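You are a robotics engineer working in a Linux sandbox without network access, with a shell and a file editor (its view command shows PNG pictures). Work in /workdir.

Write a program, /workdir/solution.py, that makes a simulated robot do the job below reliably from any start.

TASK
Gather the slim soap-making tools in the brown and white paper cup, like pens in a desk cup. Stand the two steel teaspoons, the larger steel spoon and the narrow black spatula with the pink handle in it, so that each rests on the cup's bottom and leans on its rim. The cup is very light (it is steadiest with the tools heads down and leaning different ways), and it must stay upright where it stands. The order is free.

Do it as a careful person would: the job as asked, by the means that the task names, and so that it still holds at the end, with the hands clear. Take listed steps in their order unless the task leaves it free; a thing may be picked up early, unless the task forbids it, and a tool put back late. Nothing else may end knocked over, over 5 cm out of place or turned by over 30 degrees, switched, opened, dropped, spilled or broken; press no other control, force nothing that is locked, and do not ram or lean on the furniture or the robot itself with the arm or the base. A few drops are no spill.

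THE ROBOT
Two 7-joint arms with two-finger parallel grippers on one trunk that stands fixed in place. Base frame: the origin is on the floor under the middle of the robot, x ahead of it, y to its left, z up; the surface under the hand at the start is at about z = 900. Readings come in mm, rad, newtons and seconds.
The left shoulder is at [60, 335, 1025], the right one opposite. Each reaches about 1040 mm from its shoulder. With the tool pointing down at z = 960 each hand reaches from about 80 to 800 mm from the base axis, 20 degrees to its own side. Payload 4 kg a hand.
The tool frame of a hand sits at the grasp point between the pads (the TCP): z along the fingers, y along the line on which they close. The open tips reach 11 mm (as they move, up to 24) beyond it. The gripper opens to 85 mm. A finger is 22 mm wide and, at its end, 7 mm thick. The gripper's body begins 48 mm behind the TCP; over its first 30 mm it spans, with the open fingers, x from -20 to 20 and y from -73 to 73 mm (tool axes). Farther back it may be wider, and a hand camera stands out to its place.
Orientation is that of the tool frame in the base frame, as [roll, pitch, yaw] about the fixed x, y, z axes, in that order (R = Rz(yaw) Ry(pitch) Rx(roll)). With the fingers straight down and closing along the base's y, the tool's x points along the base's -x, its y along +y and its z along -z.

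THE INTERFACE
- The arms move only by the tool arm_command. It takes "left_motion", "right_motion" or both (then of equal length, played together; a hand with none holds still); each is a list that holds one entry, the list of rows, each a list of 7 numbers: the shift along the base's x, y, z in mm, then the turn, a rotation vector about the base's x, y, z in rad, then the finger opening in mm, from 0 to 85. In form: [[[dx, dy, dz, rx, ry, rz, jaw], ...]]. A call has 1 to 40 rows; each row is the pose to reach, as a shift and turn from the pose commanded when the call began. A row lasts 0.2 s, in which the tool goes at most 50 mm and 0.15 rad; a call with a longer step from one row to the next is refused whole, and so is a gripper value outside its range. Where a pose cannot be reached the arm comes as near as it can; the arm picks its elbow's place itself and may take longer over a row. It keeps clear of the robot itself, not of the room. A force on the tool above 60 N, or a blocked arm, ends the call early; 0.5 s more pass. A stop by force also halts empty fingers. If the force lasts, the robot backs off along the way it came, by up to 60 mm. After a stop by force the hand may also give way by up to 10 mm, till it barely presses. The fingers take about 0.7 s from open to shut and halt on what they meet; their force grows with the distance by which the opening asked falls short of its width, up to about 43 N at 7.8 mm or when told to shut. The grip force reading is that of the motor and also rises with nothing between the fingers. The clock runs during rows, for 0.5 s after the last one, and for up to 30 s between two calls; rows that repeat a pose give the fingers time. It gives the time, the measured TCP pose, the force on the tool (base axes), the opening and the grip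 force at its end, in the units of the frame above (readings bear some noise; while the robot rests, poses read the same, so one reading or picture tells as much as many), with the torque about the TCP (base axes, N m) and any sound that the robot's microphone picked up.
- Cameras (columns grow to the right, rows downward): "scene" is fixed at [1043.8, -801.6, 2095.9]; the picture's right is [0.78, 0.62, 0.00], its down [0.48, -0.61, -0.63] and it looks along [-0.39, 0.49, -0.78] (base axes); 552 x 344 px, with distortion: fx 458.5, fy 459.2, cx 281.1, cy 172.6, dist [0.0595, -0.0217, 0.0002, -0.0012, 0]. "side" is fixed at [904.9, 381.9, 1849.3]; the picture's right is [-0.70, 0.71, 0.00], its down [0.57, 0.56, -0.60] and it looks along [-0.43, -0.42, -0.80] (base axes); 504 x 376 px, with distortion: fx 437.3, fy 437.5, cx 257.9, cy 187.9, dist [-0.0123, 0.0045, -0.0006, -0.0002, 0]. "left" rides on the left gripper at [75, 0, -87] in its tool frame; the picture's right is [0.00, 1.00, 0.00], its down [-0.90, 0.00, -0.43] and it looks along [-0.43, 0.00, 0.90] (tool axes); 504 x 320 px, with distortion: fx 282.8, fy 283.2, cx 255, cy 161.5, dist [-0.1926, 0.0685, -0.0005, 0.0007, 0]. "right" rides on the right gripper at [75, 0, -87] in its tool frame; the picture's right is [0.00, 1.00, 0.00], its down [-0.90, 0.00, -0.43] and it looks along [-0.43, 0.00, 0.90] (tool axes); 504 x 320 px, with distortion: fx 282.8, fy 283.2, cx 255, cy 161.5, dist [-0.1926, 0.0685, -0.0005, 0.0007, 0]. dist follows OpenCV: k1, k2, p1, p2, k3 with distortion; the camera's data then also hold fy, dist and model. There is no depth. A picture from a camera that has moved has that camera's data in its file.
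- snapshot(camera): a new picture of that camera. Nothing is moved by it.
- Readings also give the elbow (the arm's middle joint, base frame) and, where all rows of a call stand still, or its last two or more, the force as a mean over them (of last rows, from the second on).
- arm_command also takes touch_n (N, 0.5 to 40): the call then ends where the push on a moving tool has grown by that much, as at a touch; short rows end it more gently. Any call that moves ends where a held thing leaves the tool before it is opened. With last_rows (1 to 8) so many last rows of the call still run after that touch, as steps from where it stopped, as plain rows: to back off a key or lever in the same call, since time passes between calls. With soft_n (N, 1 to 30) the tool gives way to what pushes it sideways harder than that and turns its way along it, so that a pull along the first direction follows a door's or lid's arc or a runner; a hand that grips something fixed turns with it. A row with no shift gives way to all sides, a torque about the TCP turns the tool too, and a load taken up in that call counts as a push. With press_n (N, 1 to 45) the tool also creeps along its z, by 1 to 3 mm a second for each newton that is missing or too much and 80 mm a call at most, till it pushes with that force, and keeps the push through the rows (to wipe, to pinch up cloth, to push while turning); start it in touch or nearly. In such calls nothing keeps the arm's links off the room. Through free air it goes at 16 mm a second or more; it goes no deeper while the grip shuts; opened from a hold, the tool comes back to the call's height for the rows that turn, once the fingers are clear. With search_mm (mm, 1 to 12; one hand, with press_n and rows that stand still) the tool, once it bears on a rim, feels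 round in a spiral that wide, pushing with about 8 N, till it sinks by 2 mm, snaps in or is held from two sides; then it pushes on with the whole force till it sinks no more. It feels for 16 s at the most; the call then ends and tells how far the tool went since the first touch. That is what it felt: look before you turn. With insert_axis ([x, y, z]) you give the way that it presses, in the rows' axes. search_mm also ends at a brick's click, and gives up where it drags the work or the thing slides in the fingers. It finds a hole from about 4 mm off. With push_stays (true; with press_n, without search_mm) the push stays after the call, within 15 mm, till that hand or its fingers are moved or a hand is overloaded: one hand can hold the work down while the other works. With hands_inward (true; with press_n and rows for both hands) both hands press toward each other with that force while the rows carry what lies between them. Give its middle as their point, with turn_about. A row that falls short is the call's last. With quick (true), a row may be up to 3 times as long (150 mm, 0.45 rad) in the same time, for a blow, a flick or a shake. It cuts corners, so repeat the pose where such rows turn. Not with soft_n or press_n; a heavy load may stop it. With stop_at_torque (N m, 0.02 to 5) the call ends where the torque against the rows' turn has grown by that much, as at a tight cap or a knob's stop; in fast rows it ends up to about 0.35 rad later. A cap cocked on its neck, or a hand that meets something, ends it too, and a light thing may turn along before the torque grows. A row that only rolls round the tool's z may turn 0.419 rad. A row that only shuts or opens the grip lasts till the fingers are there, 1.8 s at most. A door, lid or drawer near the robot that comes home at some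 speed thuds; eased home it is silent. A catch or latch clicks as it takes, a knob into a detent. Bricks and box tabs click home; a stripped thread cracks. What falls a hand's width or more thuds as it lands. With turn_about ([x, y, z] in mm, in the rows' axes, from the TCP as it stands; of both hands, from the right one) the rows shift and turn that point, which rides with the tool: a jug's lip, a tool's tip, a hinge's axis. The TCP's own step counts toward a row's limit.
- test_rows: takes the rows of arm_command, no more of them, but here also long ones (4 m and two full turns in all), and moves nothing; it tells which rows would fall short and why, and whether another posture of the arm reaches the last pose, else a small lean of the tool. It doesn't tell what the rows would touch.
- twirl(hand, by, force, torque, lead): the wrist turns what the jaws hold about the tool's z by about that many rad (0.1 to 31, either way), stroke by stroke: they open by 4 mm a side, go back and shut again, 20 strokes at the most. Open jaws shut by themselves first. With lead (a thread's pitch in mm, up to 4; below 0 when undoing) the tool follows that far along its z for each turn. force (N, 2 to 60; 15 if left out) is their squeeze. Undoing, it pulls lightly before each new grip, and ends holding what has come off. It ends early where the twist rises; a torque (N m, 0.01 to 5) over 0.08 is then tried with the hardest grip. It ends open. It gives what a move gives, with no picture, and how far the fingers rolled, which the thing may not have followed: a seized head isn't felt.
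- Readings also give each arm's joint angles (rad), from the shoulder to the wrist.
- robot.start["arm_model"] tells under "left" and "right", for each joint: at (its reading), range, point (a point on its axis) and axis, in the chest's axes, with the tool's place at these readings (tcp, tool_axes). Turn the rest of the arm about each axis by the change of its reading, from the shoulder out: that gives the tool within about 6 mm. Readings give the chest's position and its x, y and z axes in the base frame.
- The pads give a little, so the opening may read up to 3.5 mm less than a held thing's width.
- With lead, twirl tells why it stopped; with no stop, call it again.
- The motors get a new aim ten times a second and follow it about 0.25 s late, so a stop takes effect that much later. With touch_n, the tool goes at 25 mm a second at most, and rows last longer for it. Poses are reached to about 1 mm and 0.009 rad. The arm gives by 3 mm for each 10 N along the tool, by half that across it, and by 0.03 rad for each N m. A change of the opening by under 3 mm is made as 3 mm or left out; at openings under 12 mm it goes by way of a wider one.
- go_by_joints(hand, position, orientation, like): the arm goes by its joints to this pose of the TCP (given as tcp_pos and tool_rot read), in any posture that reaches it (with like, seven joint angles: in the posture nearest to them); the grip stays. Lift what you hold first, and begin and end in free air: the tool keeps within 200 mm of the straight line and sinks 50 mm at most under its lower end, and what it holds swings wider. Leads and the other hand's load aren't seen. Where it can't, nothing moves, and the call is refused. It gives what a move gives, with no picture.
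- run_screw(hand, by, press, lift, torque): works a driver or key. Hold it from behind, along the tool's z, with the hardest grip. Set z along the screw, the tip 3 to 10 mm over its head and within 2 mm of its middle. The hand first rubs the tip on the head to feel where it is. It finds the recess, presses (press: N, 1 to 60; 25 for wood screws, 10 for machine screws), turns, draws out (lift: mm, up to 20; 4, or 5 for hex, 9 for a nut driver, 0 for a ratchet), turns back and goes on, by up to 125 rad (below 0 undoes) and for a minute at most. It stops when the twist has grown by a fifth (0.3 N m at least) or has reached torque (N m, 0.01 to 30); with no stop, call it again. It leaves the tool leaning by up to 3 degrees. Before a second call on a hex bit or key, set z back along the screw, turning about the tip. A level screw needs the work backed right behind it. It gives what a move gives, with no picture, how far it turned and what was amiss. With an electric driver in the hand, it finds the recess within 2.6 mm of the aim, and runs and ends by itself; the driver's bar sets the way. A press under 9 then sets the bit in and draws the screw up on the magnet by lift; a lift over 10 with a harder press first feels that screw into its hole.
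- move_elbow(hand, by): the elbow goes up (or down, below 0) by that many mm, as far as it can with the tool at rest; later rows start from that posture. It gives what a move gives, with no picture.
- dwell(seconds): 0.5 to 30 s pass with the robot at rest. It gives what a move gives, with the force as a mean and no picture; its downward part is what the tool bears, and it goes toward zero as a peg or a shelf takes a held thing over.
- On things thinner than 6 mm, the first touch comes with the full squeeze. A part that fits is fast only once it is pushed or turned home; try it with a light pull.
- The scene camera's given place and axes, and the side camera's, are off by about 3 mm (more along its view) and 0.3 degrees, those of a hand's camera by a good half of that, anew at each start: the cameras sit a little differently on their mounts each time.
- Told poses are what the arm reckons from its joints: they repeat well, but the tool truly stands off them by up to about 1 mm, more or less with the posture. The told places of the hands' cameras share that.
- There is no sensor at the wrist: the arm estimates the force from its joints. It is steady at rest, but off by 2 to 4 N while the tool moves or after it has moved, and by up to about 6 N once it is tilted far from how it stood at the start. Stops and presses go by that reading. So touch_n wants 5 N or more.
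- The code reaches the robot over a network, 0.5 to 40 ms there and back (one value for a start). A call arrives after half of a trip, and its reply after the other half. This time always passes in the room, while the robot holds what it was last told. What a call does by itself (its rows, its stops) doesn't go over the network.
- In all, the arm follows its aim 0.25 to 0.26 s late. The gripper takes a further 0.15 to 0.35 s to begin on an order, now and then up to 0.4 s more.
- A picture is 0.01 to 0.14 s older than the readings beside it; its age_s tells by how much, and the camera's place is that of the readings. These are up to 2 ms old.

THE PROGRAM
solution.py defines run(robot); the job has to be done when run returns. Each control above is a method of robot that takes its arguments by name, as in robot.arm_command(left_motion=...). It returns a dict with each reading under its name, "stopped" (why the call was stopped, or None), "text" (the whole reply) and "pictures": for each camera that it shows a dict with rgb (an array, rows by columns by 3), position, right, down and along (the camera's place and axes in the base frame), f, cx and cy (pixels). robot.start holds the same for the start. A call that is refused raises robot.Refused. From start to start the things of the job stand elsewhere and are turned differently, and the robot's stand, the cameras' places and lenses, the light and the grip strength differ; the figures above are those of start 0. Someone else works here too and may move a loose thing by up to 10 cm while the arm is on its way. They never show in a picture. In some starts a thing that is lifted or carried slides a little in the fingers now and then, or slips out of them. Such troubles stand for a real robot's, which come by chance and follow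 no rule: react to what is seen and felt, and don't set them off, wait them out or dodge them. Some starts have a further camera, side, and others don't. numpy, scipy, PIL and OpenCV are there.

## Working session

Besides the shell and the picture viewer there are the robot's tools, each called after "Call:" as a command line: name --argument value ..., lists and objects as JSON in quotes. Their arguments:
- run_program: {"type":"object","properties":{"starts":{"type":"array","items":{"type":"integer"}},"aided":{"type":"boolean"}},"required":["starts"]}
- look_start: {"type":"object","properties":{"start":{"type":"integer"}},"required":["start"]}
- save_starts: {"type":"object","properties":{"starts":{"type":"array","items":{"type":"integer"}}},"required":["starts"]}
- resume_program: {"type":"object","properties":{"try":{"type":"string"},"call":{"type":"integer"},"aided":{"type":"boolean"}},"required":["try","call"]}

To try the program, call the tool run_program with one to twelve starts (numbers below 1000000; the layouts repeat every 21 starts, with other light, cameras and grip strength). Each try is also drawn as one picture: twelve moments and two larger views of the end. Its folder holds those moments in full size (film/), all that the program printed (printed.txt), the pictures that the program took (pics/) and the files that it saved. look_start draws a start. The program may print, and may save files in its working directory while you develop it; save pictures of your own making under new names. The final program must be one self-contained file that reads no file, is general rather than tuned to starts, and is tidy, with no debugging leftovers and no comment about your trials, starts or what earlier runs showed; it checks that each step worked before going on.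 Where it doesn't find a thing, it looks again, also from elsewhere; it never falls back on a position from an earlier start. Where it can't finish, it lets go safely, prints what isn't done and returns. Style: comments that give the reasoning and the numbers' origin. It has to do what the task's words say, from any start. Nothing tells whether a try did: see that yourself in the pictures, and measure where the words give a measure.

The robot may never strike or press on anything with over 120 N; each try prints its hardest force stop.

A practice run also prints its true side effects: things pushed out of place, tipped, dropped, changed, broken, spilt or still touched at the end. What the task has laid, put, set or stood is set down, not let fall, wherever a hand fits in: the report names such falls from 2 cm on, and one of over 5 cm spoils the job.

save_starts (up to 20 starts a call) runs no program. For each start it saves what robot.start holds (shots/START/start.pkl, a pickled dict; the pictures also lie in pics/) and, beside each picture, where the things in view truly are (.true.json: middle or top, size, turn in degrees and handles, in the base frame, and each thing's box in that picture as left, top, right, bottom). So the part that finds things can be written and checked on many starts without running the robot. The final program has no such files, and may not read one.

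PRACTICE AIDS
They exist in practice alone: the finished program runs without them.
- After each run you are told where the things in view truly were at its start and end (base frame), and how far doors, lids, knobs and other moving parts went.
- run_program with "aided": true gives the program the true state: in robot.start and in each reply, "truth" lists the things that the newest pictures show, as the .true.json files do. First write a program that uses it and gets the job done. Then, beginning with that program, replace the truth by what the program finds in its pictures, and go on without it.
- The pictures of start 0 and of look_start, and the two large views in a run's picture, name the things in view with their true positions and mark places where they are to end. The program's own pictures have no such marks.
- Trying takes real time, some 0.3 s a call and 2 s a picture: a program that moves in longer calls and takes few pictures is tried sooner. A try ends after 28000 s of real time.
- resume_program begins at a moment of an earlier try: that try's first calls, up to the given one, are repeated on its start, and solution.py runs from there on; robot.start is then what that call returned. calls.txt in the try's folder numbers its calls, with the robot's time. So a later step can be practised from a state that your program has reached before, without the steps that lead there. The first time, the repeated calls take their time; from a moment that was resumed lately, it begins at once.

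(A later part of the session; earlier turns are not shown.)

```bash
cd /workdir; cat dev/d_plan.py
```

```text
# Planning. Each plan is the cheapest of many candidates. Costs are scaled so that 1 is a mild drawback: a third of
# the wanted clearance missing, a joint within 0.13 rad of its stop, or half a metre more to go.

def crowding(clearance, wanted):
    """Cost of a clearance under the wanted one: 1 at two thirds of it, 9 at none."""
    return (3 * (1 - clearance / wanted)).clip(0) ** 2


def cheapest(arm, paths, costs):
    """Of paths [n, step] with their costs, the best one for an arm: (cost, index, joint angles at its first pose)."""
    q, strain = arm.linkage.follow(paths)
    total = strain + costs[:, None] + 0.02 * np.abs(q[:, 0] - arm.joints).sum(-1)
    i, k = np.unravel_index(total.argmin(), total.shape)
    return total[i, k], i, q[i, 0, k]


def looking(target, R, distance, above):
    """Poses, turned as R, that have the target so far from the camera, and by that slope above its axis."""
    sight = unit(np.array([0, -above, 1]) @ CAMERA_AXES)
    return pose(target - R @ CAMERA_PLACE - np.reshape(distance, (-1, 1)) * (R @ sight), R)


def table_grasp(shape, tilt, camera):
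    """The grasp of a lying tool at its balance point, tilted toward its head, the camera on that side (1) or not (-1).

    The lowest corner of the shut pads, which are 22 mm wide, is 0.5 mm over the table."""
    R = pointing(0, tilt) if camera > 0 else pointing(180, -tilt)
    corner = -11 * R[:, 0] * np.sign(R[2, 0])
    along = shape.balance - 11 * np.sign(tilt) * max(1 - abs(tilt) / 45, 0)
    return pose(np.array([along, 0, 0.5]) - TIP * R[:, 2] - corner, R)


def face_grasp(shape, angle, side):
    """The grasp by the faces of the handle's end, from one side, with the fingers at an angle to the handle."""
    fingers = heading(side * angle)
    return shape.hold @ pose((shape.over - TIP) * fingers, np.c_[heading(side * (angle + 90)), side * UP, fingers])


def pick_paths(arm, hands, ease, pull):
    """For each pose on a lying tool: a hover, a pose aside and one above to look from, and that pose itself.

    The hover is eased by a share toward a tilt that suits the arm, and pulled so many mm toward its shoulder."""
    outward = unit((hands[:, :3, 3] - arm.linkage.shoulder) * [1, 1, 0])
    swing = Rot.from_rotvec(np.cross(hands[:, :3, 2], unit(0.5 * outward - UP)) * ease).as_matrix()
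    hover = pose(hands[:, :3, 3] + (120 + 60 * ease) * UP - pull * outward, swing @ hands[:, :3, :3])
    aside = -hands[:, :3, 1] * np.sign((hands[:, :3, 1] * outward).sum(1, keepdims=True) + 1e-9)
    return np.stack([hover, moved(hands, 100 * UP + 70 * aside), moved(hands, 45 * UP), hands], 1)


def pick_crowding(scene, tool, paths, grasp):
    """The cost of what is near the hand on these paths, and near the tool as it is lifted to the hover."""
    hands = np.concatenate([paths, (paths[:, :1] + paths[:, 2:3]) / 2], 1)
    points = apply(hands, hand_points(PICK_JAW))
    load = apply(hands[:, [0, 4]] @ np.linalg.inv(grasp), tool.shape.outline[::6])
    return crowding(scene.from_clutter(points).min(1), 45) + 2 * crowding(scene.from_things(points, tool).min(1), 25) \
        + 0.5 * crowding(scene.clearance(load, tool).min(1), 20) + scene.fall_risk(paths[:, 0], grasp)


def plan_pick(scene, arm, tool, grasp, spot):
    """The best way down to a grasp of the tool at a spot: (cost, path, joint angles at the hover)."""
    kinds = [(ease, pull) for ease in (0, 0.4, 0.8) for pull in (0, 70, -70)]
    paths = np.concatenate([pick_paths(arm, flat([spot]) @ grasp, *kind) for kind in kinds])
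    costs = pick_crowding(scene, tool, paths, grasp) + [0.3 * ease + abs(pull) / 300 for ease, pull in kinds]
    cost, i, q = cheapest(arm, paths, costs + scene.whim(len(kinds)))
    return cost, paths[i], q


def best_pick(scene, arm, tool):
    """The arm's best way to take a lying tool: (cost, grasp). Tilts go mostly the way that lifts the camera."""
    options = []
    for camera in (1, -1):
        for tilt in camera * np.array([-12, 1, 15, 30, 42, 54]):
            grasp = table_grasp(tool.shape, tilt, camera)
            cost = plan_pick(scene, arm, tool, grasp, tool.spot)[0]
            options.append((cost + abs(tilt) / 40 + 0.2 * (camera > 0), grasp))
    return min(options, key=lambda option: option[0])


class Slot:
    """A tool's place in the cup.

    foot: where its tip stands, from the cup's middle
    lean, back: the azimuths to which it leans and to which its back faces
    gap: how far from the rim its handle is let go, so that the hand never pushes the cup with it
    """

    def __init__(self, shape, foot, lean, back, gap):
        self.shape, self.foot, self.lean, self.back, self.gap = shape, np.array([*foot, 0.0]), lean, back, gap

    def turned(self, by, mirror):
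        foot = turn('z', by) @ (self.foot * [1, mirror, 0])
        return Slot(self.shape, foot[:2], by + mirror * self.lean, by + mirror * self.back, self.gap)

    def placed(self, cup, R, lift):
        """The tool turned as R, with its tip at the foot and its lowest point so far over the cup's bottom."""
        tip = self.shape.across([self.shape.tip], 0)[0]
        lowest = ((self.shape.outline - tip) @ R.T)[:, 2].min()
        return pose(np.r_[cup, TABLE + CUP_FLOOR + lift - lowest] + self.foot - R @ tip, R)

    def leaning(self, cup, gap=0.0, lift=0.0):
        """The tool with its handle so far from the inside of the rim and its tip so far over the bottom."""
        shape, twist = self.shape, np.radians(self.lean - self.back)
        radius = CUP_RIM - 1.7 - gap - abs(np.sin(twist)) * shape.half[2]
        rise = heading(self.lean) * radius + (CUP_HEIGHT - 1 - CUP_FLOOR) * UP - self.foot
        tip, touch = shape.across([shape.tip, shape.tip - np.linalg.norm(rise)], 0)
        touch[2] -= 2 * np.cos(twist)  # the handle's back, not its top, meets the rim
        return self.placed(cup, frame(rise, heading(self.back)) @ frame(touch - tip, -UP).T, lift)

    def way_in(self, cup):
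        """The tool's poses on the way in: upright beside the cup, over it and 2 mm over its bottom; then leaning."""
        bottom = self.placed(cup, frame(-UP, heading(self.back)) @ frame(np.eye(3)[0], -UP).T, 2.0)
        along = heading(self.back + 90)
        beside = moved(bottom, 150 * UP - 110 * along * np.sign(along[0]))
        return np.array([beside, moved(bottom, 130 * UP), bottom, self.leaning(cup, self.gap, 2.0)])


# The slots in the order of filling, short tools first so that the hand stays above those that are in. The teaspoons
# lean to one side and the larger spoon, which weighs about as much as both, to the other. The flat spatula goes down
# between them and leans along that gap, either way. Packed so, each head passes the others by 5 mm or more.
LAYOUT = [[Slot(TEASPOON, (8.7, -13.8), -50, -46, 9)],
          [Slot(TEASPOON, (-6.3, -7.5), -92, -84, 9)],
          [Slot(SPOON, (0, 9), 73, 82, 4)],
          [Slot(SPATULA, (7, 1.5), 168, 84, 4), Slot(SPATULA, (-8.5, 1.9), -8, 84, 4)]]


def plan_entries(scene, arm, slots, grasps):
    """For each grasp, the best way into one of the slots: (cost, slot, joint angles beside the cup)."""
    ways, points, plans = np.array([slot.way_in(scene.cup) for slot in slots]), hand_points(15), []
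    behind_pads = points[:, 2] < -30
    for grasp in grasps:
        body = apply(ways @ grasp, points)
        costs = crowding(scene.from_clutter(body).min(1), 40) + crowding(body[..., 2].min((1, 2)) - TABLE, 50) \
            + crowding(scene.from_things(body[:, :, behind_pads]).min(1), 25)
        cost, i, q = cheapest(arm, ways @ grasp, costs + scene.whim(len(slots)))
        plans.append((cost, slots[i], q))
    return plans


def plan_holds(scene, arm, slots):
    """(cost, grasp) of the holds with which the arm can stand a tool in one of the slots, the best first."""
    kinds = [(angle, side) for angle in (45, 55, 65, 75, 85) for side in (1, -1)]
    grasps = [face_grasp(slots[0].shape, *kind) for kind in kinds]
    plans = plan_entries(scene, arm, slots, grasps)
    costs = [plan[0] + abs(angle - 55) / 60 for plan, (angle, _) in zip(plans, kinds)]
    return [(costs[i], grasps[i]) for i in np.argsort(costs) if np.isfinite(costs[i])]


def hold_cost(scene, arm, slots):
    """The best hold's cost. A tool's top faces the hand that gives it, so a slot that turns it about costs more."""
    facing = np.sign(heading(slots[0].back)[1]) == arm.sign
    return min([cost for cost, _ in plan_holds(scene, arm, slots)], default=np.inf) + 0.6 * (not facing)


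def plan_layout(scene, arms):
    """The slots, turned and mirrored as a whole so that the arms reach them best."""
    picks = {(tool, arm): min(best_pick(scene, arm, tool)[0], REGRASP_COST) for tool in scene.lying() for arm in arms}

    def cost(giver, slots):
        pick = np.mean([picks.get((tool, giver), 0) for tool in scene.tools if tool.shape is slots[0].shape])
        return pick + min(hold_cost(scene, giver.other, slots), 100)

    layouts = [[[slot.turned(by, mirror) for slot in slots] for slots in LAYOUT]
               for by in np.arange(-30, 31, 10.0) for mirror in (1, -1)]
    return min(layouts, key=lambda layout: sum(min(cost(arm, slots) for arm in arms) for slots in layout))


def plan_meeting(scene, giver, slots):
    """Where the giver's tool changes hands: (cost, its pose, the taker's grasp, the giver's and the taker's joints)."""
    taker, tool = giver.other, giver.tool
    # Low over bare table, where a slip does no harm; best with the head hanging down, where its weight twists least.
    places = np.array([(x, y, TABLE + 100) for x in range(400, 761, 60) for y in range(-240, 241, 60)], float)
    way = np.linalg.norm(places - giver.pose[:3, 3], axis=1) / 800
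    way += np.linalg.norm(places[:, :2] - [500, 0], axis=1) / 500
    price = way + 3 * scene.fall_risk(pose(places), np.eye(4)) + crowding(scene.clearance(places[:, None], tool), 150)
    kinds = np.array([(i, rise, azimuth, pitch, roll) for i in np.argsort(price)[:5] for rise in (0, 50)
                      for azimuth in range(0, 360, 20) for pitch in (10, 30, 50, 70) for roll in (-30, 0, 30)])
    i, rise, azimuth, pitch, roll = kinds.T
    lift = rise + (tool.shape.tip * np.sin(np.radians(pitch)) - 60).clip(0)  # the tip stays 40 mm over the table
    R = turn('z', azimuth) @ turn('y', pitch) @ turn('x', roll + 180 * (giver.rest[2, 2] < 0))
    poses = pose(places[i] + lift[:, None] * UP, R)
    costs = price[i] + rise / 120 + (70 - pitch) / 120 + np.abs(roll) / 150 + scene.whim(len(poses))

    def add(arm, grasp, poses, costs):
        """The indices of the poses that suit this arm too, with their new costs and its joint angles."""
        hands = poses @ grasp
        q, strain = arm.linkage.follow(np.stack([backed(hands, 60), hands], 1))
        strain = strain + 0.05 * np.abs(q[:, 0] - arm.joints).sum(-1)
        costs = costs + strain.min(1)
        keep = np.flatnonzero(np.isfinite(costs))
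        body = apply(hands[keep], hand_points(MEET_JAW))
        costs = costs[keep] + crowding(scene.clearance(body, tool), 40) + crowding(body[..., 2].min(1) - TABLE, 40)
        return keep, costs, q[keep, 1, strain[keep].argmin(1)]

    keep, costs, giving = add(giver, giver.grasp, poses, costs)
    poses = poses[keep]
    fingers, plans = cKDTree(apply(giver.grasp, hand_points(PICK_JAW, 10))), [(np.inf, None, None, None, None)]
    for hold, grasp in plan_holds(scene, taker, slots)[:3]:
        room = fingers.query(apply(grasp, hand_points(MEET_JAW, 10)))[0].min()
        keep, totals, taking = add(taker, grasp, poses, costs + hold + 2 * crowding(room, 22))
        # Each wrist keeps to its own side, so the forearms never cross.
        wrists = [backed(poses[keep] @ g, giver.linkage.hand)[:, 1, 3] for g in (giver.grasp, grasp)]
        totals += crowding((wrists[0] - wrists[1]) * giver.sign, 300)
        if len(keep):
            k = totals.argmin()
            plans.append((totals[k], poses[keep[k]], grasp, giving[keep[k]], taking[k]))
    return min(plans, key=lambda plan: plan[0])


def plan_watch(scene, eye, slot):
    """A pose from which the free arm sees the cup and the face of the tool over it: (cost, pose, joint angles)."""
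    arm, rim = eye.other, np.r_[scene.cup, TABLE + CUP_HEIGHT]
    kinds = np.array([(off, elevation, far, roll) for off in range(-60, 61, 15) for elevation in (30, 42, 54)
                      for far in (270, 330, 400) for roll in range(-180, 180, 30)], float)
    off, elevation, far, roll = kinds.T
    facing = slot.back + 180 * (heading(slot.back)[1] * eye.sign > 0)
    rolls = Rot.from_rotvec(roll[:, None] * CAMERA_AXES[2], degrees=True).as_matrix()
    # The camera looks 25.5 degrees under the fingers.
    poses = looking(rim, pointing(facing + off, 90 - elevation + 25.5) @ rolls, far, 0.08)
    body = apply(poses, hand_points(FULL_JAW))
    sight = rim + np.linspace(0.3, 1, 8)[:, None] * (apply(poses, CAMERA_PLACE[None]) - rim)
    costs = (off / 45) ** 2 + np.abs(elevation - 42) / 30 + far / 150 + np.abs(roll) / 600 + scene.whim(len(poses))
    costs += crowding(scene.clearance(body), 50) + crowding(body[..., 2].min(1) - TABLE, 60)
    for hand in slot.way_in(scene.cup) @ arm.grasp:
        costs += crowding(arm.distance(body, hand), 70) + crowding(arm.distance(sight, hand), 35)
    cost, i, q = cheapest(eye, poses[:, None], costs)
    return cost, poses[i], q


def plan_rest(scene, arm):
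    """A free spot, in easy reach of both arms, where the arm can lay its tool down: (cost, spot)."""
    tool, grasp = arm.tool, arm.rest @ arm.grasp
    x, y, azimuth = np.meshgrid(np.arange(380, 760, 50.0), np.arange(-350, 351, 50.0), np.arange(-180, 180, 30.0))
    spots = np.c_[x.ravel(), y.ravel(), azimuth.ravel()]
    outline = apply(flat(spots), tool.shape.outline[::6])
    room = np.minimum(scene.clearance(outline, tool), outline[..., 0].min(1) - scene.edge - 25)
    spots, room = spots[room > 30], room[room > 30]
    if not len(spots):
        return np.inf, None
    paths = pick_paths(arm, flat(spots) @ grasp, 0.4, 0)
    q, strain = arm.linkage.follow(paths)
    total = (strain + 0.05 * np.abs(q[:, 0] - arm.joints).sum(-1)).min(-1) + 0.3 * crowding(room, 90) \
        + np.linalg.norm(spots[:, :2] - [500, 0], axis=1) / 200
    fit = np.isfinite(total)
    total[fit] += pick_crowding(scene, tool, paths[fit], grasp)
    return total.min(), spots[total.argmin()]


def plan_route(scene, arm, goal):
    """A clear way by the joints to a goal posture: (mm of clearance that it lacks, postures from here to there).

    The straight way comes first, then ways through one posture that lies ever farther off it."""
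    def judge(q):
        """The hand's places on ways through these postures, each way's least clearance and its worst fall risk."""
        hands = arm.linkage.forward(q)
        points = arm.body(hands)
        wrist = backed(hands, arm.linkage.hand)[..., None, :3, 3]
        forearm = wrist + np.linspace(0, 1, 5)[:, None] * (arm.linkage.elbow(q)[..., None, :] - wrist)
        room = np.min([scene.clearance(points, arm.tool), points[..., 2].min(-1) - TABLE - 20,
                       arm.other.distance(points), arm.other.distance(forearm) - 50], 0)
        risk = scene.fall_risk(hands, arm.grasp) if arm.tool else 0 * room
        return hands[..., :3, 3], room.min(-1), risk.max(-1)

    start, shares = arm.joints, np.linspace(0, 1, 12)[:, None]
    _, end_room, end_risk = judge(np.array([start, goal]))  # no way can be better than its ends
    middle, options = (start + goal) / 2, []
    for spread, n in ((0, 1), (0.15, 40), (0.35, 80), (0.6, 80)):
        vias = middle + spread * scene.dice.normal(size=(n, 1, 7))
        vias = vias.clip(arm.linkage.low + 0.1, arm.linkage.high - 0.1)
        places, room, risk = judge(np.concatenate([start + shares * (vias - start), vias + shares * (goal - vias)], 1))
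        lack = (min(40, end_room - 3) - room).clip(0) + 50 * (places[..., 0].min(1) < 200)  # or too near the trunk
        fault = lack + 10 * (risk - end_risk - 0.15).clip(0)
        length = np.linalg.norm(np.diff(places, axis=1), axis=-1).sum(1)
        cost = fault + length / 500 + np.abs(vias[:, 0] - middle).sum(1) / 3
        i = cost.argmin()
        options.append((cost[i], lack[i], [start, vias[i, 0], goal] if spread else [start, goal]))
        if fault[i] == 0:
            break
    return min(options, key=lambda option: option[0])[1:]
```

```bash
cd /workdir; cat dev/e_job.py
```

```text
# The job

class Job:
    def __init__(self, robot):
        self.robot = robot
        self.scene = Scene()
        self.arms = [Arm(robot, side) for side in ('left', 'right')]
        self.arms[0].other, self.arms[1].other = self.arms[::-1]
        self.parked = set()

    # Getting about

    def travel(self, arm, target, joints):
        """Take the arm through free air to a pose and posture, with the other arm out of the way."""
        self.park(arm.other)
        self.route(arm, target, joints)

    def route(self, arm, target, joints):
        """Like travel, but the other arm stays where it is. Where no clear way is found, the hand rises first."""
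        self.parked.discard(arm)
        lack, postures = plan_route(self.scene, arm, joints)
        if lack > 10 and arm.reaches(moved(arm.pose, 100 * UP)):
            arm.glide(moved(arm.pose, 100 * UP))
            lack, postures = plan_route(self.scene, arm, joints)
        self.debug('route', arm.side, lack, postures) if lack else None
        # In legs of 1.8 rad at most the hand keeps near enough to the straight line for go_by_joints.
        legs = [q for a, b in zip(postures, postures[1:])
                for q in np.linspace(a, b, int(np.abs(b - a).max() / 1.8) + 2)[1:]]
        for q in legs[:-1]:
            arm.swing(arm.linkage.forward(q), q)
        arm.swing(target, joints)

    def park(self, arm):
        """Take the arm to its own side, 300 mm over the table, turned whichever way is nearest."""
        if arm not in self.parked:
            homes = pose([370, 470 * arm.sign, TABLE + 300], pointing(np.arange(0, 360, 30.0), 0))
            q, strain = arm.linkage.postures(homes)
            i, k = np.unravel_index((strain + 0.3 * np.abs(q - arm.joints).sum(-1)).argmin(), strain.shape)
            self.route(arm, homes[i], q[i, k])
            self.parked.add(arm)

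    # Looking

    def look_down(self, place, distance):
        """A list of one view of a place on the table, as nearly from above as an arm gets there, or of none."""
        arm = self.arms[0 if place[1] > 0 else 1]
        target, tilts = np.r_[place[:2], TABLE], np.arange(25, 70, 10)
        poses = looking(target, pointing(bearing(target - arm.linkage.shoulder), tilts), distance, 0.1)
        tight = crowding(self.scene.clearance(arm.body(poses)), 40)
        cost, i, q = cheapest(arm, poses[:, None], np.where(tight < 3, tight + tilts / 30, np.inf))
        if not np.isfinite(cost):
            return []
        try:
            self.travel(arm, poses[i], q)
        except Setback as why:
            print(why)  # a view from short of that pose still serves
        if arm.jaw < FULL_JAW:
            arm.grip(FULL_JAW)
        return [arm.view()]

    def fixed_views(self):
        return [View(self.robot.snapshot(camera=name)['pictures'][name])
                for name in self.robot.start['pictures'] if name not in ('left', 'right')]

    def spot_tools(self, views, least):
        """Give the missing tools the surest finds in these views. A tool in plain view scores 1.3 to 2."""
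        scene = self.scene
        finds = [find for view in views for find in find_tools(view) if find[0] > least]
        for sureness, shape, spot in sorted(finds, key=lambda find: -find[0]):
            missing = [tool for tool in scene.tools if tool.shape is shape and not tool.seen and tool.stands is None]
            in_reach = min(np.linalg.norm(spot[:2] - arm.linkage.shoulder[:2]) for arm in self.arms) < 1000
            if missing and in_reach and scene.could_lie(shape, spot):
                missing[0].spot, missing[0].rest, missing[0].seen = spot, shape.rests[0], True
                self.debug('found', shape.name, sureness, spot)

    def survey(self):
        """Look the table over for the cup, the tools and the clutter; if any is missing, again from other places.

        A handle is 2 pixels wide in the fixed cameras, so the hand cameras do this, in overlapping views."""
        scene, views = self.scene, []
        for shift, distance, least in ((0, 430, 1.25), (60, 360, 1.15)):
            for side in (1, -1):
                for x, y in ((450, 400), (650, 420), (850, 400), (860, 130), (650, 120), (450, 130)):
                    views += self.look_down(np.array([x + shift, (y - shift) * side]), distance)
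            self.park(self.arms[1])
            fixed = self.fixed_views()
            sureness, place = surest_cup(views + fixed)
            if sureness > CUP_SEEN:
                scene.move_cup(place)
            self.spot_tools(views, least)
            if scene.cup_seen and len(scene.lying()) == len(scene.tools):
                break
        if not scene.cup_seen:
            raise Setback('the cup is not to be seen')
        scene.map_clutter(views + fixed)

    def search(self, tool):
        """Look for a tool round its last place, then all over the table, then again from nearer and other places.

        With the clutter mapped, little else can pass for a tool, so less sureness will do than in the survey."""
        last = np.array([550, 0]) if tool.spot is None else tool.spot[:2]
        for shift, distance, least in ((0, 400, 1.15), (70, 340, 0.95)):
            places = [np.array([x, y]) + shift for x in (430, 630, 830) for y in (400, 130, -130, -400, -600)]
            places.sort(key=lambda place: np.linalg.norm(place - last))
            for place in [last.clip([420, -600], [900, 550]), *places]:
                self.spot_tools(self.look_down(place, distance), least)
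                if tool.seen:
                    return

    def watch(self, arm, tool):
        """Update the tool's spot from close by, until two pictures in a row show it at rest; gives the last view."""
        least = 0.28 if tool.shape is SPATULA else 0.38  # the black spatula stands out less from the hand's shadow
        before = None
        for _ in range(25):
            view = arm.view()
            spot, quality = fit_tool(view, tool.shape, tool.rest, tool.spot)
            if quality < least:
                raise Setback(f'the {tool.shape.name} is no longer where it was')
            tool.spot = spot
            inside = apply(flat([spot]) @ tool.rest, tool.shape.outline * [1, 0.6, 1])
            if before and np.nanmean(np.abs(view.at(view.bright, inside) - before.at(before.bright, inside))) < 0.08:
                break
            before = view
            arm.grip(arm.jaw, 1)
        return view

    def see_cup(self, view):
        """Update the cup's place from a close view of its side; only an upright cup fits."""
        place, sureness = fit_cup(view, self.scene.cup)
        if sureness < CUP_FITTED:
            place, sureness = fit_cup(view, find_cup(view)[1])
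        self.debug('cup', place, sureness)
        if sureness < CUP_FITTED:
            self.scene.cup_seen = False
            raise Setback('the cup does not show where it stood')
        self.scene.move_cup(place)

    def search_cup(self):
        """Look for the upright cup with the fixed cameras, then from beside: its bands don't show from above."""
        scene = self.scene
        scene.cup_seen = False
        for aside in (None, (0, -230), (0, 230), (-120, -230), (-120, 230)):
            views = self.fixed_views() if aside is None else self.look_down(scene.cup + aside, 400)
            sureness, place = surest_cup(views)
            self.debug('search_cup', sureness, place)
            if sureness > CUP_SEEN:
                scene.move_cup(place)
                return

    # Handling

    def pick(self, arm, tool, grasp):
        """Take the tool off the table and lift it."""
        name = tool.shape.name
        _, (hover, aside, above, planned), q = plan_pick(self.scene, arm, tool, grasp, tool.spot)
        self.travel(arm, hover, q)
        arm.jaw = PICK_JAW
        if not arm.reaches(aside, above, moved(planned, -3 * UP)):
            raise Setback(f'the {name} is out of reach that way')
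        arm.glide(above)
        tool.seen = False  # whatever goes wrong from here on, it is looked for anew

        # Two views place the tool best. A last look from 6 mm up, which seldom shows its ends, only has to find
        # the handle still well between the open fingers.
        for _ in range(4):
            view = self.watch(arm, tool)
            mm, rad = apart(flat(tool.spot) @ grasp, planned)
            if mm > 25 or rad > 0.25:  # more than the plan's clearances allow for
                raise Setback(f'the {name} has moved')
            arm.glide(aside)
            tool.rest, tool.spot = fit_rest([arm.view(), view], tool.shape, tool.spot)
            self.debug('rest', tool)
            spot, hand = tool.spot, flat(tool.spot) @ grasp
            arm.glide(moved(hand, 45 * UP), moved(hand, 20 * UP), moved(hand, 6 * UP), step=14)
            self.watch(arm, tool)
            along, across, turned = np.abs((tool.spot - spot) @ turn('z', spot[2]))
            if along < 9 and across < 4 and turned < 4:
                break
            arm.glide(moved(hand, 45 * UP))
        else:
            raise Setback(f'the {name} does not keep still')

        # The handle is thin, so the table is found by touch; then the tips get room to come forward as they shut.
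        touched = arm.glide(moved(hand, 2 * UP), moved(hand, -7 * UP), step=1.2, touch=True)
        contact = arm.pose[2, 3] - hand[2, 3]
        self.debug('touch', contact, touched)
        if not touched or contact > 2.5:
            raise Setback('the fingers did not come down on the table')
        hand = moved(hand, (contact + 0.7) * UP)
        arm.glide(hand)
        arm.grip(0)
        if not 0.55 < arm.opening / tool.shape.width < 1.4:
            self.debug('missed', arm.opening)
            raise Setback(f'the fingers did not close on the handle of the {name}')
        arm.take(tool, np.linalg.inv(tool.rest) @ grasp, tool.rest)
        self.debug('shut', arm)
        arm.glide(moved(hand, 45 * UP), hover, step=25)

    def lay(self, arm):
        """Lay the held tool on the table where both arms reach it, and rise."""
        tool = arm.tool
        cost, spot = plan_rest(self.scene, arm)
        if not np.isfinite(cost):
            raise Setback(f'there is no room to lay the {tool.shape.name} down')
        _, (hover, _, above, hand), q = plan_pick(self.scene, arm, tool, arm.rest @ arm.grasp, spot)
        self.travel(arm, hover, q)
        if arm.on_edge():  # its head then hangs lower, by half its width
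            hand = moved(hand, tool.shape.half.max() * UP)
        arm.glide(above, moved(hand, 20 * UP), step=25)
        if not arm.glide(moved(hand, 6 * UP), step=4, touch=True):
            arm.glide(moved(hand, -3 * UP), step=1.2, touch=True)
        arm.tool, tool.spot = None, spot
        arm.glide(moved(arm.pose, 3 * UP))
        arm.grip(PICK_JAW)
        arm.glide(above, hover, step=25)
        self.debug('laid', spot)

    def hand_over(self, giver, slots):
        """Pass the tool to the other hand, which takes the end of its handle by the faces."""
        taker, tool = giver.other, giver.tool
        shape = tool.shape
        cost, meeting, grasp, giving, taking = plan_meeting(self.scene, giver, slots)
        if not np.isfinite(cost):
            raise Setback(f'the hands cannot meet with the {shape.name}')
        self.debug('meet', cost, meeting, grasp)
        self.travel(giver, meeting @ giver.grasp, giving)
        self.route(taker, backed(meeting @ grasp, 60), taking)
        if giver.on_edge():
            raise Setback(f'the {shape.name} has turned on edge in the fingers')
        self.debug('pre', giver)
        giver.refit(giver.view(taker), EDGE_PLAY)
        self.debug('held', giver)
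        hand = giver.tool_pose() @ grasp
        taker.jaw = MEET_JAW
        try:
            taker.glide(backed(hand, 55), backed(hand, 40), hand, step=9)
            taker.grip(0)
            if taker.opening < EMPTY:
                raise Setback(f'the fingers missed the handle of the {shape.name}')
        except Setback:
            taker.grip(MEET_JAW)
            taker.glide(backed(taker.pose, 60), step=15)
            raise
        # A finger is in the way of laying it flat from this hold; from 65 degrees aslant it tips flat by itself.
        taker.take(tool, grasp, pose((shape.half.max() - 4) * UP, turn('x', -65 * np.sign(grasp[2, 1]))))
        giver.tool = None
        giver.grip(PICK_JAW)
        taker.first_opening = taker.opening  # now that the handle has settled flat between the pads
        giver.glide(backed(giver.pose, 60), step=15)
        self.debug('taken', taker)
        if taker.opening > shape.thick + 2.5:
            raise Setback(f'the {shape.name} is not held by its faces')

    def stand(self, arm, slots):
        """Carry the held tool to the cup and stand it in one of the slots, while the other arm looks on."""
        scene, tool, eye = self.scene, arm.tool, arm.other
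        for _ in range(3):
            cost, slot, q = plan_entries(scene, arm, slots, [arm.grasp])[0]
            if not np.isfinite(cost):
                raise Setback('the cup is out of reach')
            self.travel(arm, slot.way_in(scene.cup)[0] @ arm.grasp, q)
            cost, look, q = plan_watch(scene, eye, slot)
            if not np.isfinite(cost):
                raise Setback('the other arm cannot look at the cup')
            self.debug('watch_from', cost, look, slot)
            self.route(eye, look, q)
            eye.grip(FULL_JAW)
            before, planned = eye.view(arm), scene.cup
            self.see_cup(before)
            ready = np.linalg.norm(scene.cup - planned) < 25 and arm.reaches(*slot.way_in(scene.cup)[1:] @ arm.grasp)
            try:
                if ready and self.lower(arm, slot):
                    break
            except Slip as why:
                print(why)  # it may be in the cup all the same, which the look below tells
                self.debug('setback', why)
                break
            self.debug('again')
            scene.doubt += 0.5
        else:
            raise Setback(f'the {tool.shape.name} does not go into the cup')

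        # Open just enough to let it sink onto the rim, and slide the fingers off its end before backing away.
        upward = -arm.tool_pose()[:3, 0]
        arm.tool, tool.stands = None, slot.leaning(scene.cup)
        arm.grip(tool.shape.thick + 8, 3)
        arm.glide(moved(arm.pose, (tool.shape.hold[0, 3] - tool.shape.end + 28) * upward), step=8)
        arm.glide(backed(arm.pose, 70), step=25)

        after = eye.view(arm)
        self.see_cup(after)
        self.debug('after', new_handle(before, after, scene.cup, tool))
        if new_handle(before, after, scene.cup, tool) < 0.08:  # a handle changes the picture by 0.2 or more
            stands, tool.stands, tool.spot = tool.stands, None, np.r_[scene.cup, 0]
            self.search(tool)
            if tool.seen:
                raise Setback(f'the {tool.shape.name} lies beside the cup')
            print(f'Not sure: the {tool.shape.name} shows neither in its slot nor on the table.')
            tool.stands = stands

    def lower(self, arm, slot):
        """Bring the tool over the rim, lower it to the bottom and lean it. If it is held up, rise and give False."""
        scene, eye = self.scene, arm.other
        arm.glide(slot.way_in(scene.cup)[1] @ arm.grasp, step=25)
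        # One picture shows both cup and tool, so the camera's own error drops out between them.
        view = eye.view(arm)
        self.see_cup(view)
        self.debug('pre', arm)
        arm.refit(view, FLAT_PLAY if arm.tool.shape is SPATULA else CURVED_PLAY)
        self.debug('over', arm)
        _, over, bottom, leaning = slot.way_in(scene.cup) @ arm.grasp
        if not arm.glide(over, moved(bottom, 10 * UP), step=5, touch=True):
            arm.glide(bottom, step=2, touch=True)
        short = arm.pose[2, 3] - bottom[2, 3]
        self.debug('down', short, arm)
        if short > 8:  # more than a slide along the pads accounts for
            arm.glide(over, step=15)
            return False
        arm.glide(moved(leaning, max(short, 0) * UP), step=5, touch=True)
        self.debug('leant', arm)
        return True

    # The course of the work

    def advance(self, slots, patience):
        """Stand a tool in one of the slots; or, if that costs so much more, first lay it where both arms reach it."""
        scene = self.scene
        holds = {arm: hold_cost(scene, arm.other, slots) for arm in self.arms}
        if not np.isfinite(min(holds.values())):
            raise Setback('the cup is out of reach')
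        picks = [(*best_pick(scene, arm, tool), arm, tool)
                 for tool in scene.lying() if tool.shape is slots[0].shape for arm in self.arms]
        direct = min(picks, key=lambda pick: pick[0] + holds[pick[2]])
        easiest = min(picks, key=lambda pick: pick[0])
        detour = direct[0] + holds[direct[2]] >= easiest[0] + min(holds.values()) + patience
        cost, grasp, arm, tool = easiest if detour else direct
        self.debug('fill', tool.shape.name, cost, holds[arm], arm.side, grasp, detour)
        if not np.isfinite(cost):
            raise Setback(f'no arm reaches the {tool.shape.name}')
        self.pick(arm, tool, grasp)
        if detour:
            self.lay(arm)
        else:
            self.hand_over(arm, slots)
            self.stand(arm.other, slots)

    def recover(self):
        """After a setback: what is held is laid down, and hands that are low let go and rise to a hover."""
        for arm in self.arms:
            if arm.tool:
                self.lay(arm)
            elif arm.pose[2, 3] < TABLE + 100:
                if arm.jaw < PICK_JAW:
                    arm.grip(PICK_JAW)
                arm.glide(moved(arm.pose, 40 * UP))
                hovers = np.concatenate([pick_paths(arm, moved(arm.pose, -60 * UP)[None], ease, pull)[:, 0]
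                                         for ease in (0, 0.4, 0.8) for pull in (0, 70)])
                for hover in hovers[np.argsort(crowding(self.scene.clearance(arm.body(hovers)), 40), kind='stable')]:
                    if arm.reaches(hover):
                        arm.glide(hover)
                        break

    def fill(self, slots):
        """Go on until a tool stands in one of the slots, it or the cup can't be found, or it has failed 20 times."""
        scene, failures, patience = self.scene, 0, REGRASP_COST
        tools = [tool for tool in scene.tools if tool.shape is slots[0].shape and tool.stands is None]
        scene.doubt = 0.0
        for _ in range(20):
            try:
                self.recover()
                if not scene.cup_seen:
                    self.search_cup()
                # Every tool's place is needed, as the hands have to keep clear of them all.
                for tool in scene.tools:
                    if not tool.seen and not tool.lost and tool.stands is None:
                        self.search(tool)
                        tool.lost = not tool.seen
                if not scene.cup_seen or not any(tool.seen for tool in tools):
                    return
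                # After three failures the tool is laid elsewhere; each detour makes the next one less welcome.
                afresh, failures = failures == 3, failures % 3
                self.advance(slots, -np.inf if afresh else patience)
                patience += REGRASP_COST
            except Slip as why:
                print(why)  # no fault of the plan, which may be made again
                self.debug('setback', why)
            except (Setback, self.robot.Refused) as why:
                print(why)
                self.debug('setback', why)
                failures += 1
                scene.doubt += 0.2
            if any(tool.stands is not None for tool in tools):
                return

    def work(self):
        self.survey()
        self.debug('survey')
        for slots in plan_layout(self.scene, self.arms):
            self.fill(slots)
        self.search_cup()

    def finish(self):
        """Hands empty and clear, and word of what is not done."""
        for _ in range(3):
            try:
                self.recover()
                for arm in self.arms:
                    self.park(arm)
                break
            except (Setback, self.robot.Refused) as why:
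                print(why)
                self.scene.doubt += 1
        if not self.scene.cup_seen:
            print('Not done: the cup is not seen standing upright.')
        for tool in self.scene.tools:
            if tool.stands is None:
                print(f'Not done: a {tool.shape.name} does not stand in the cup.')


def run(robot):
    job = Job(robot)
    try:
        job.work()
    except (Setback, robot.Refused) as why:
        print(why)
    job.finish()
```

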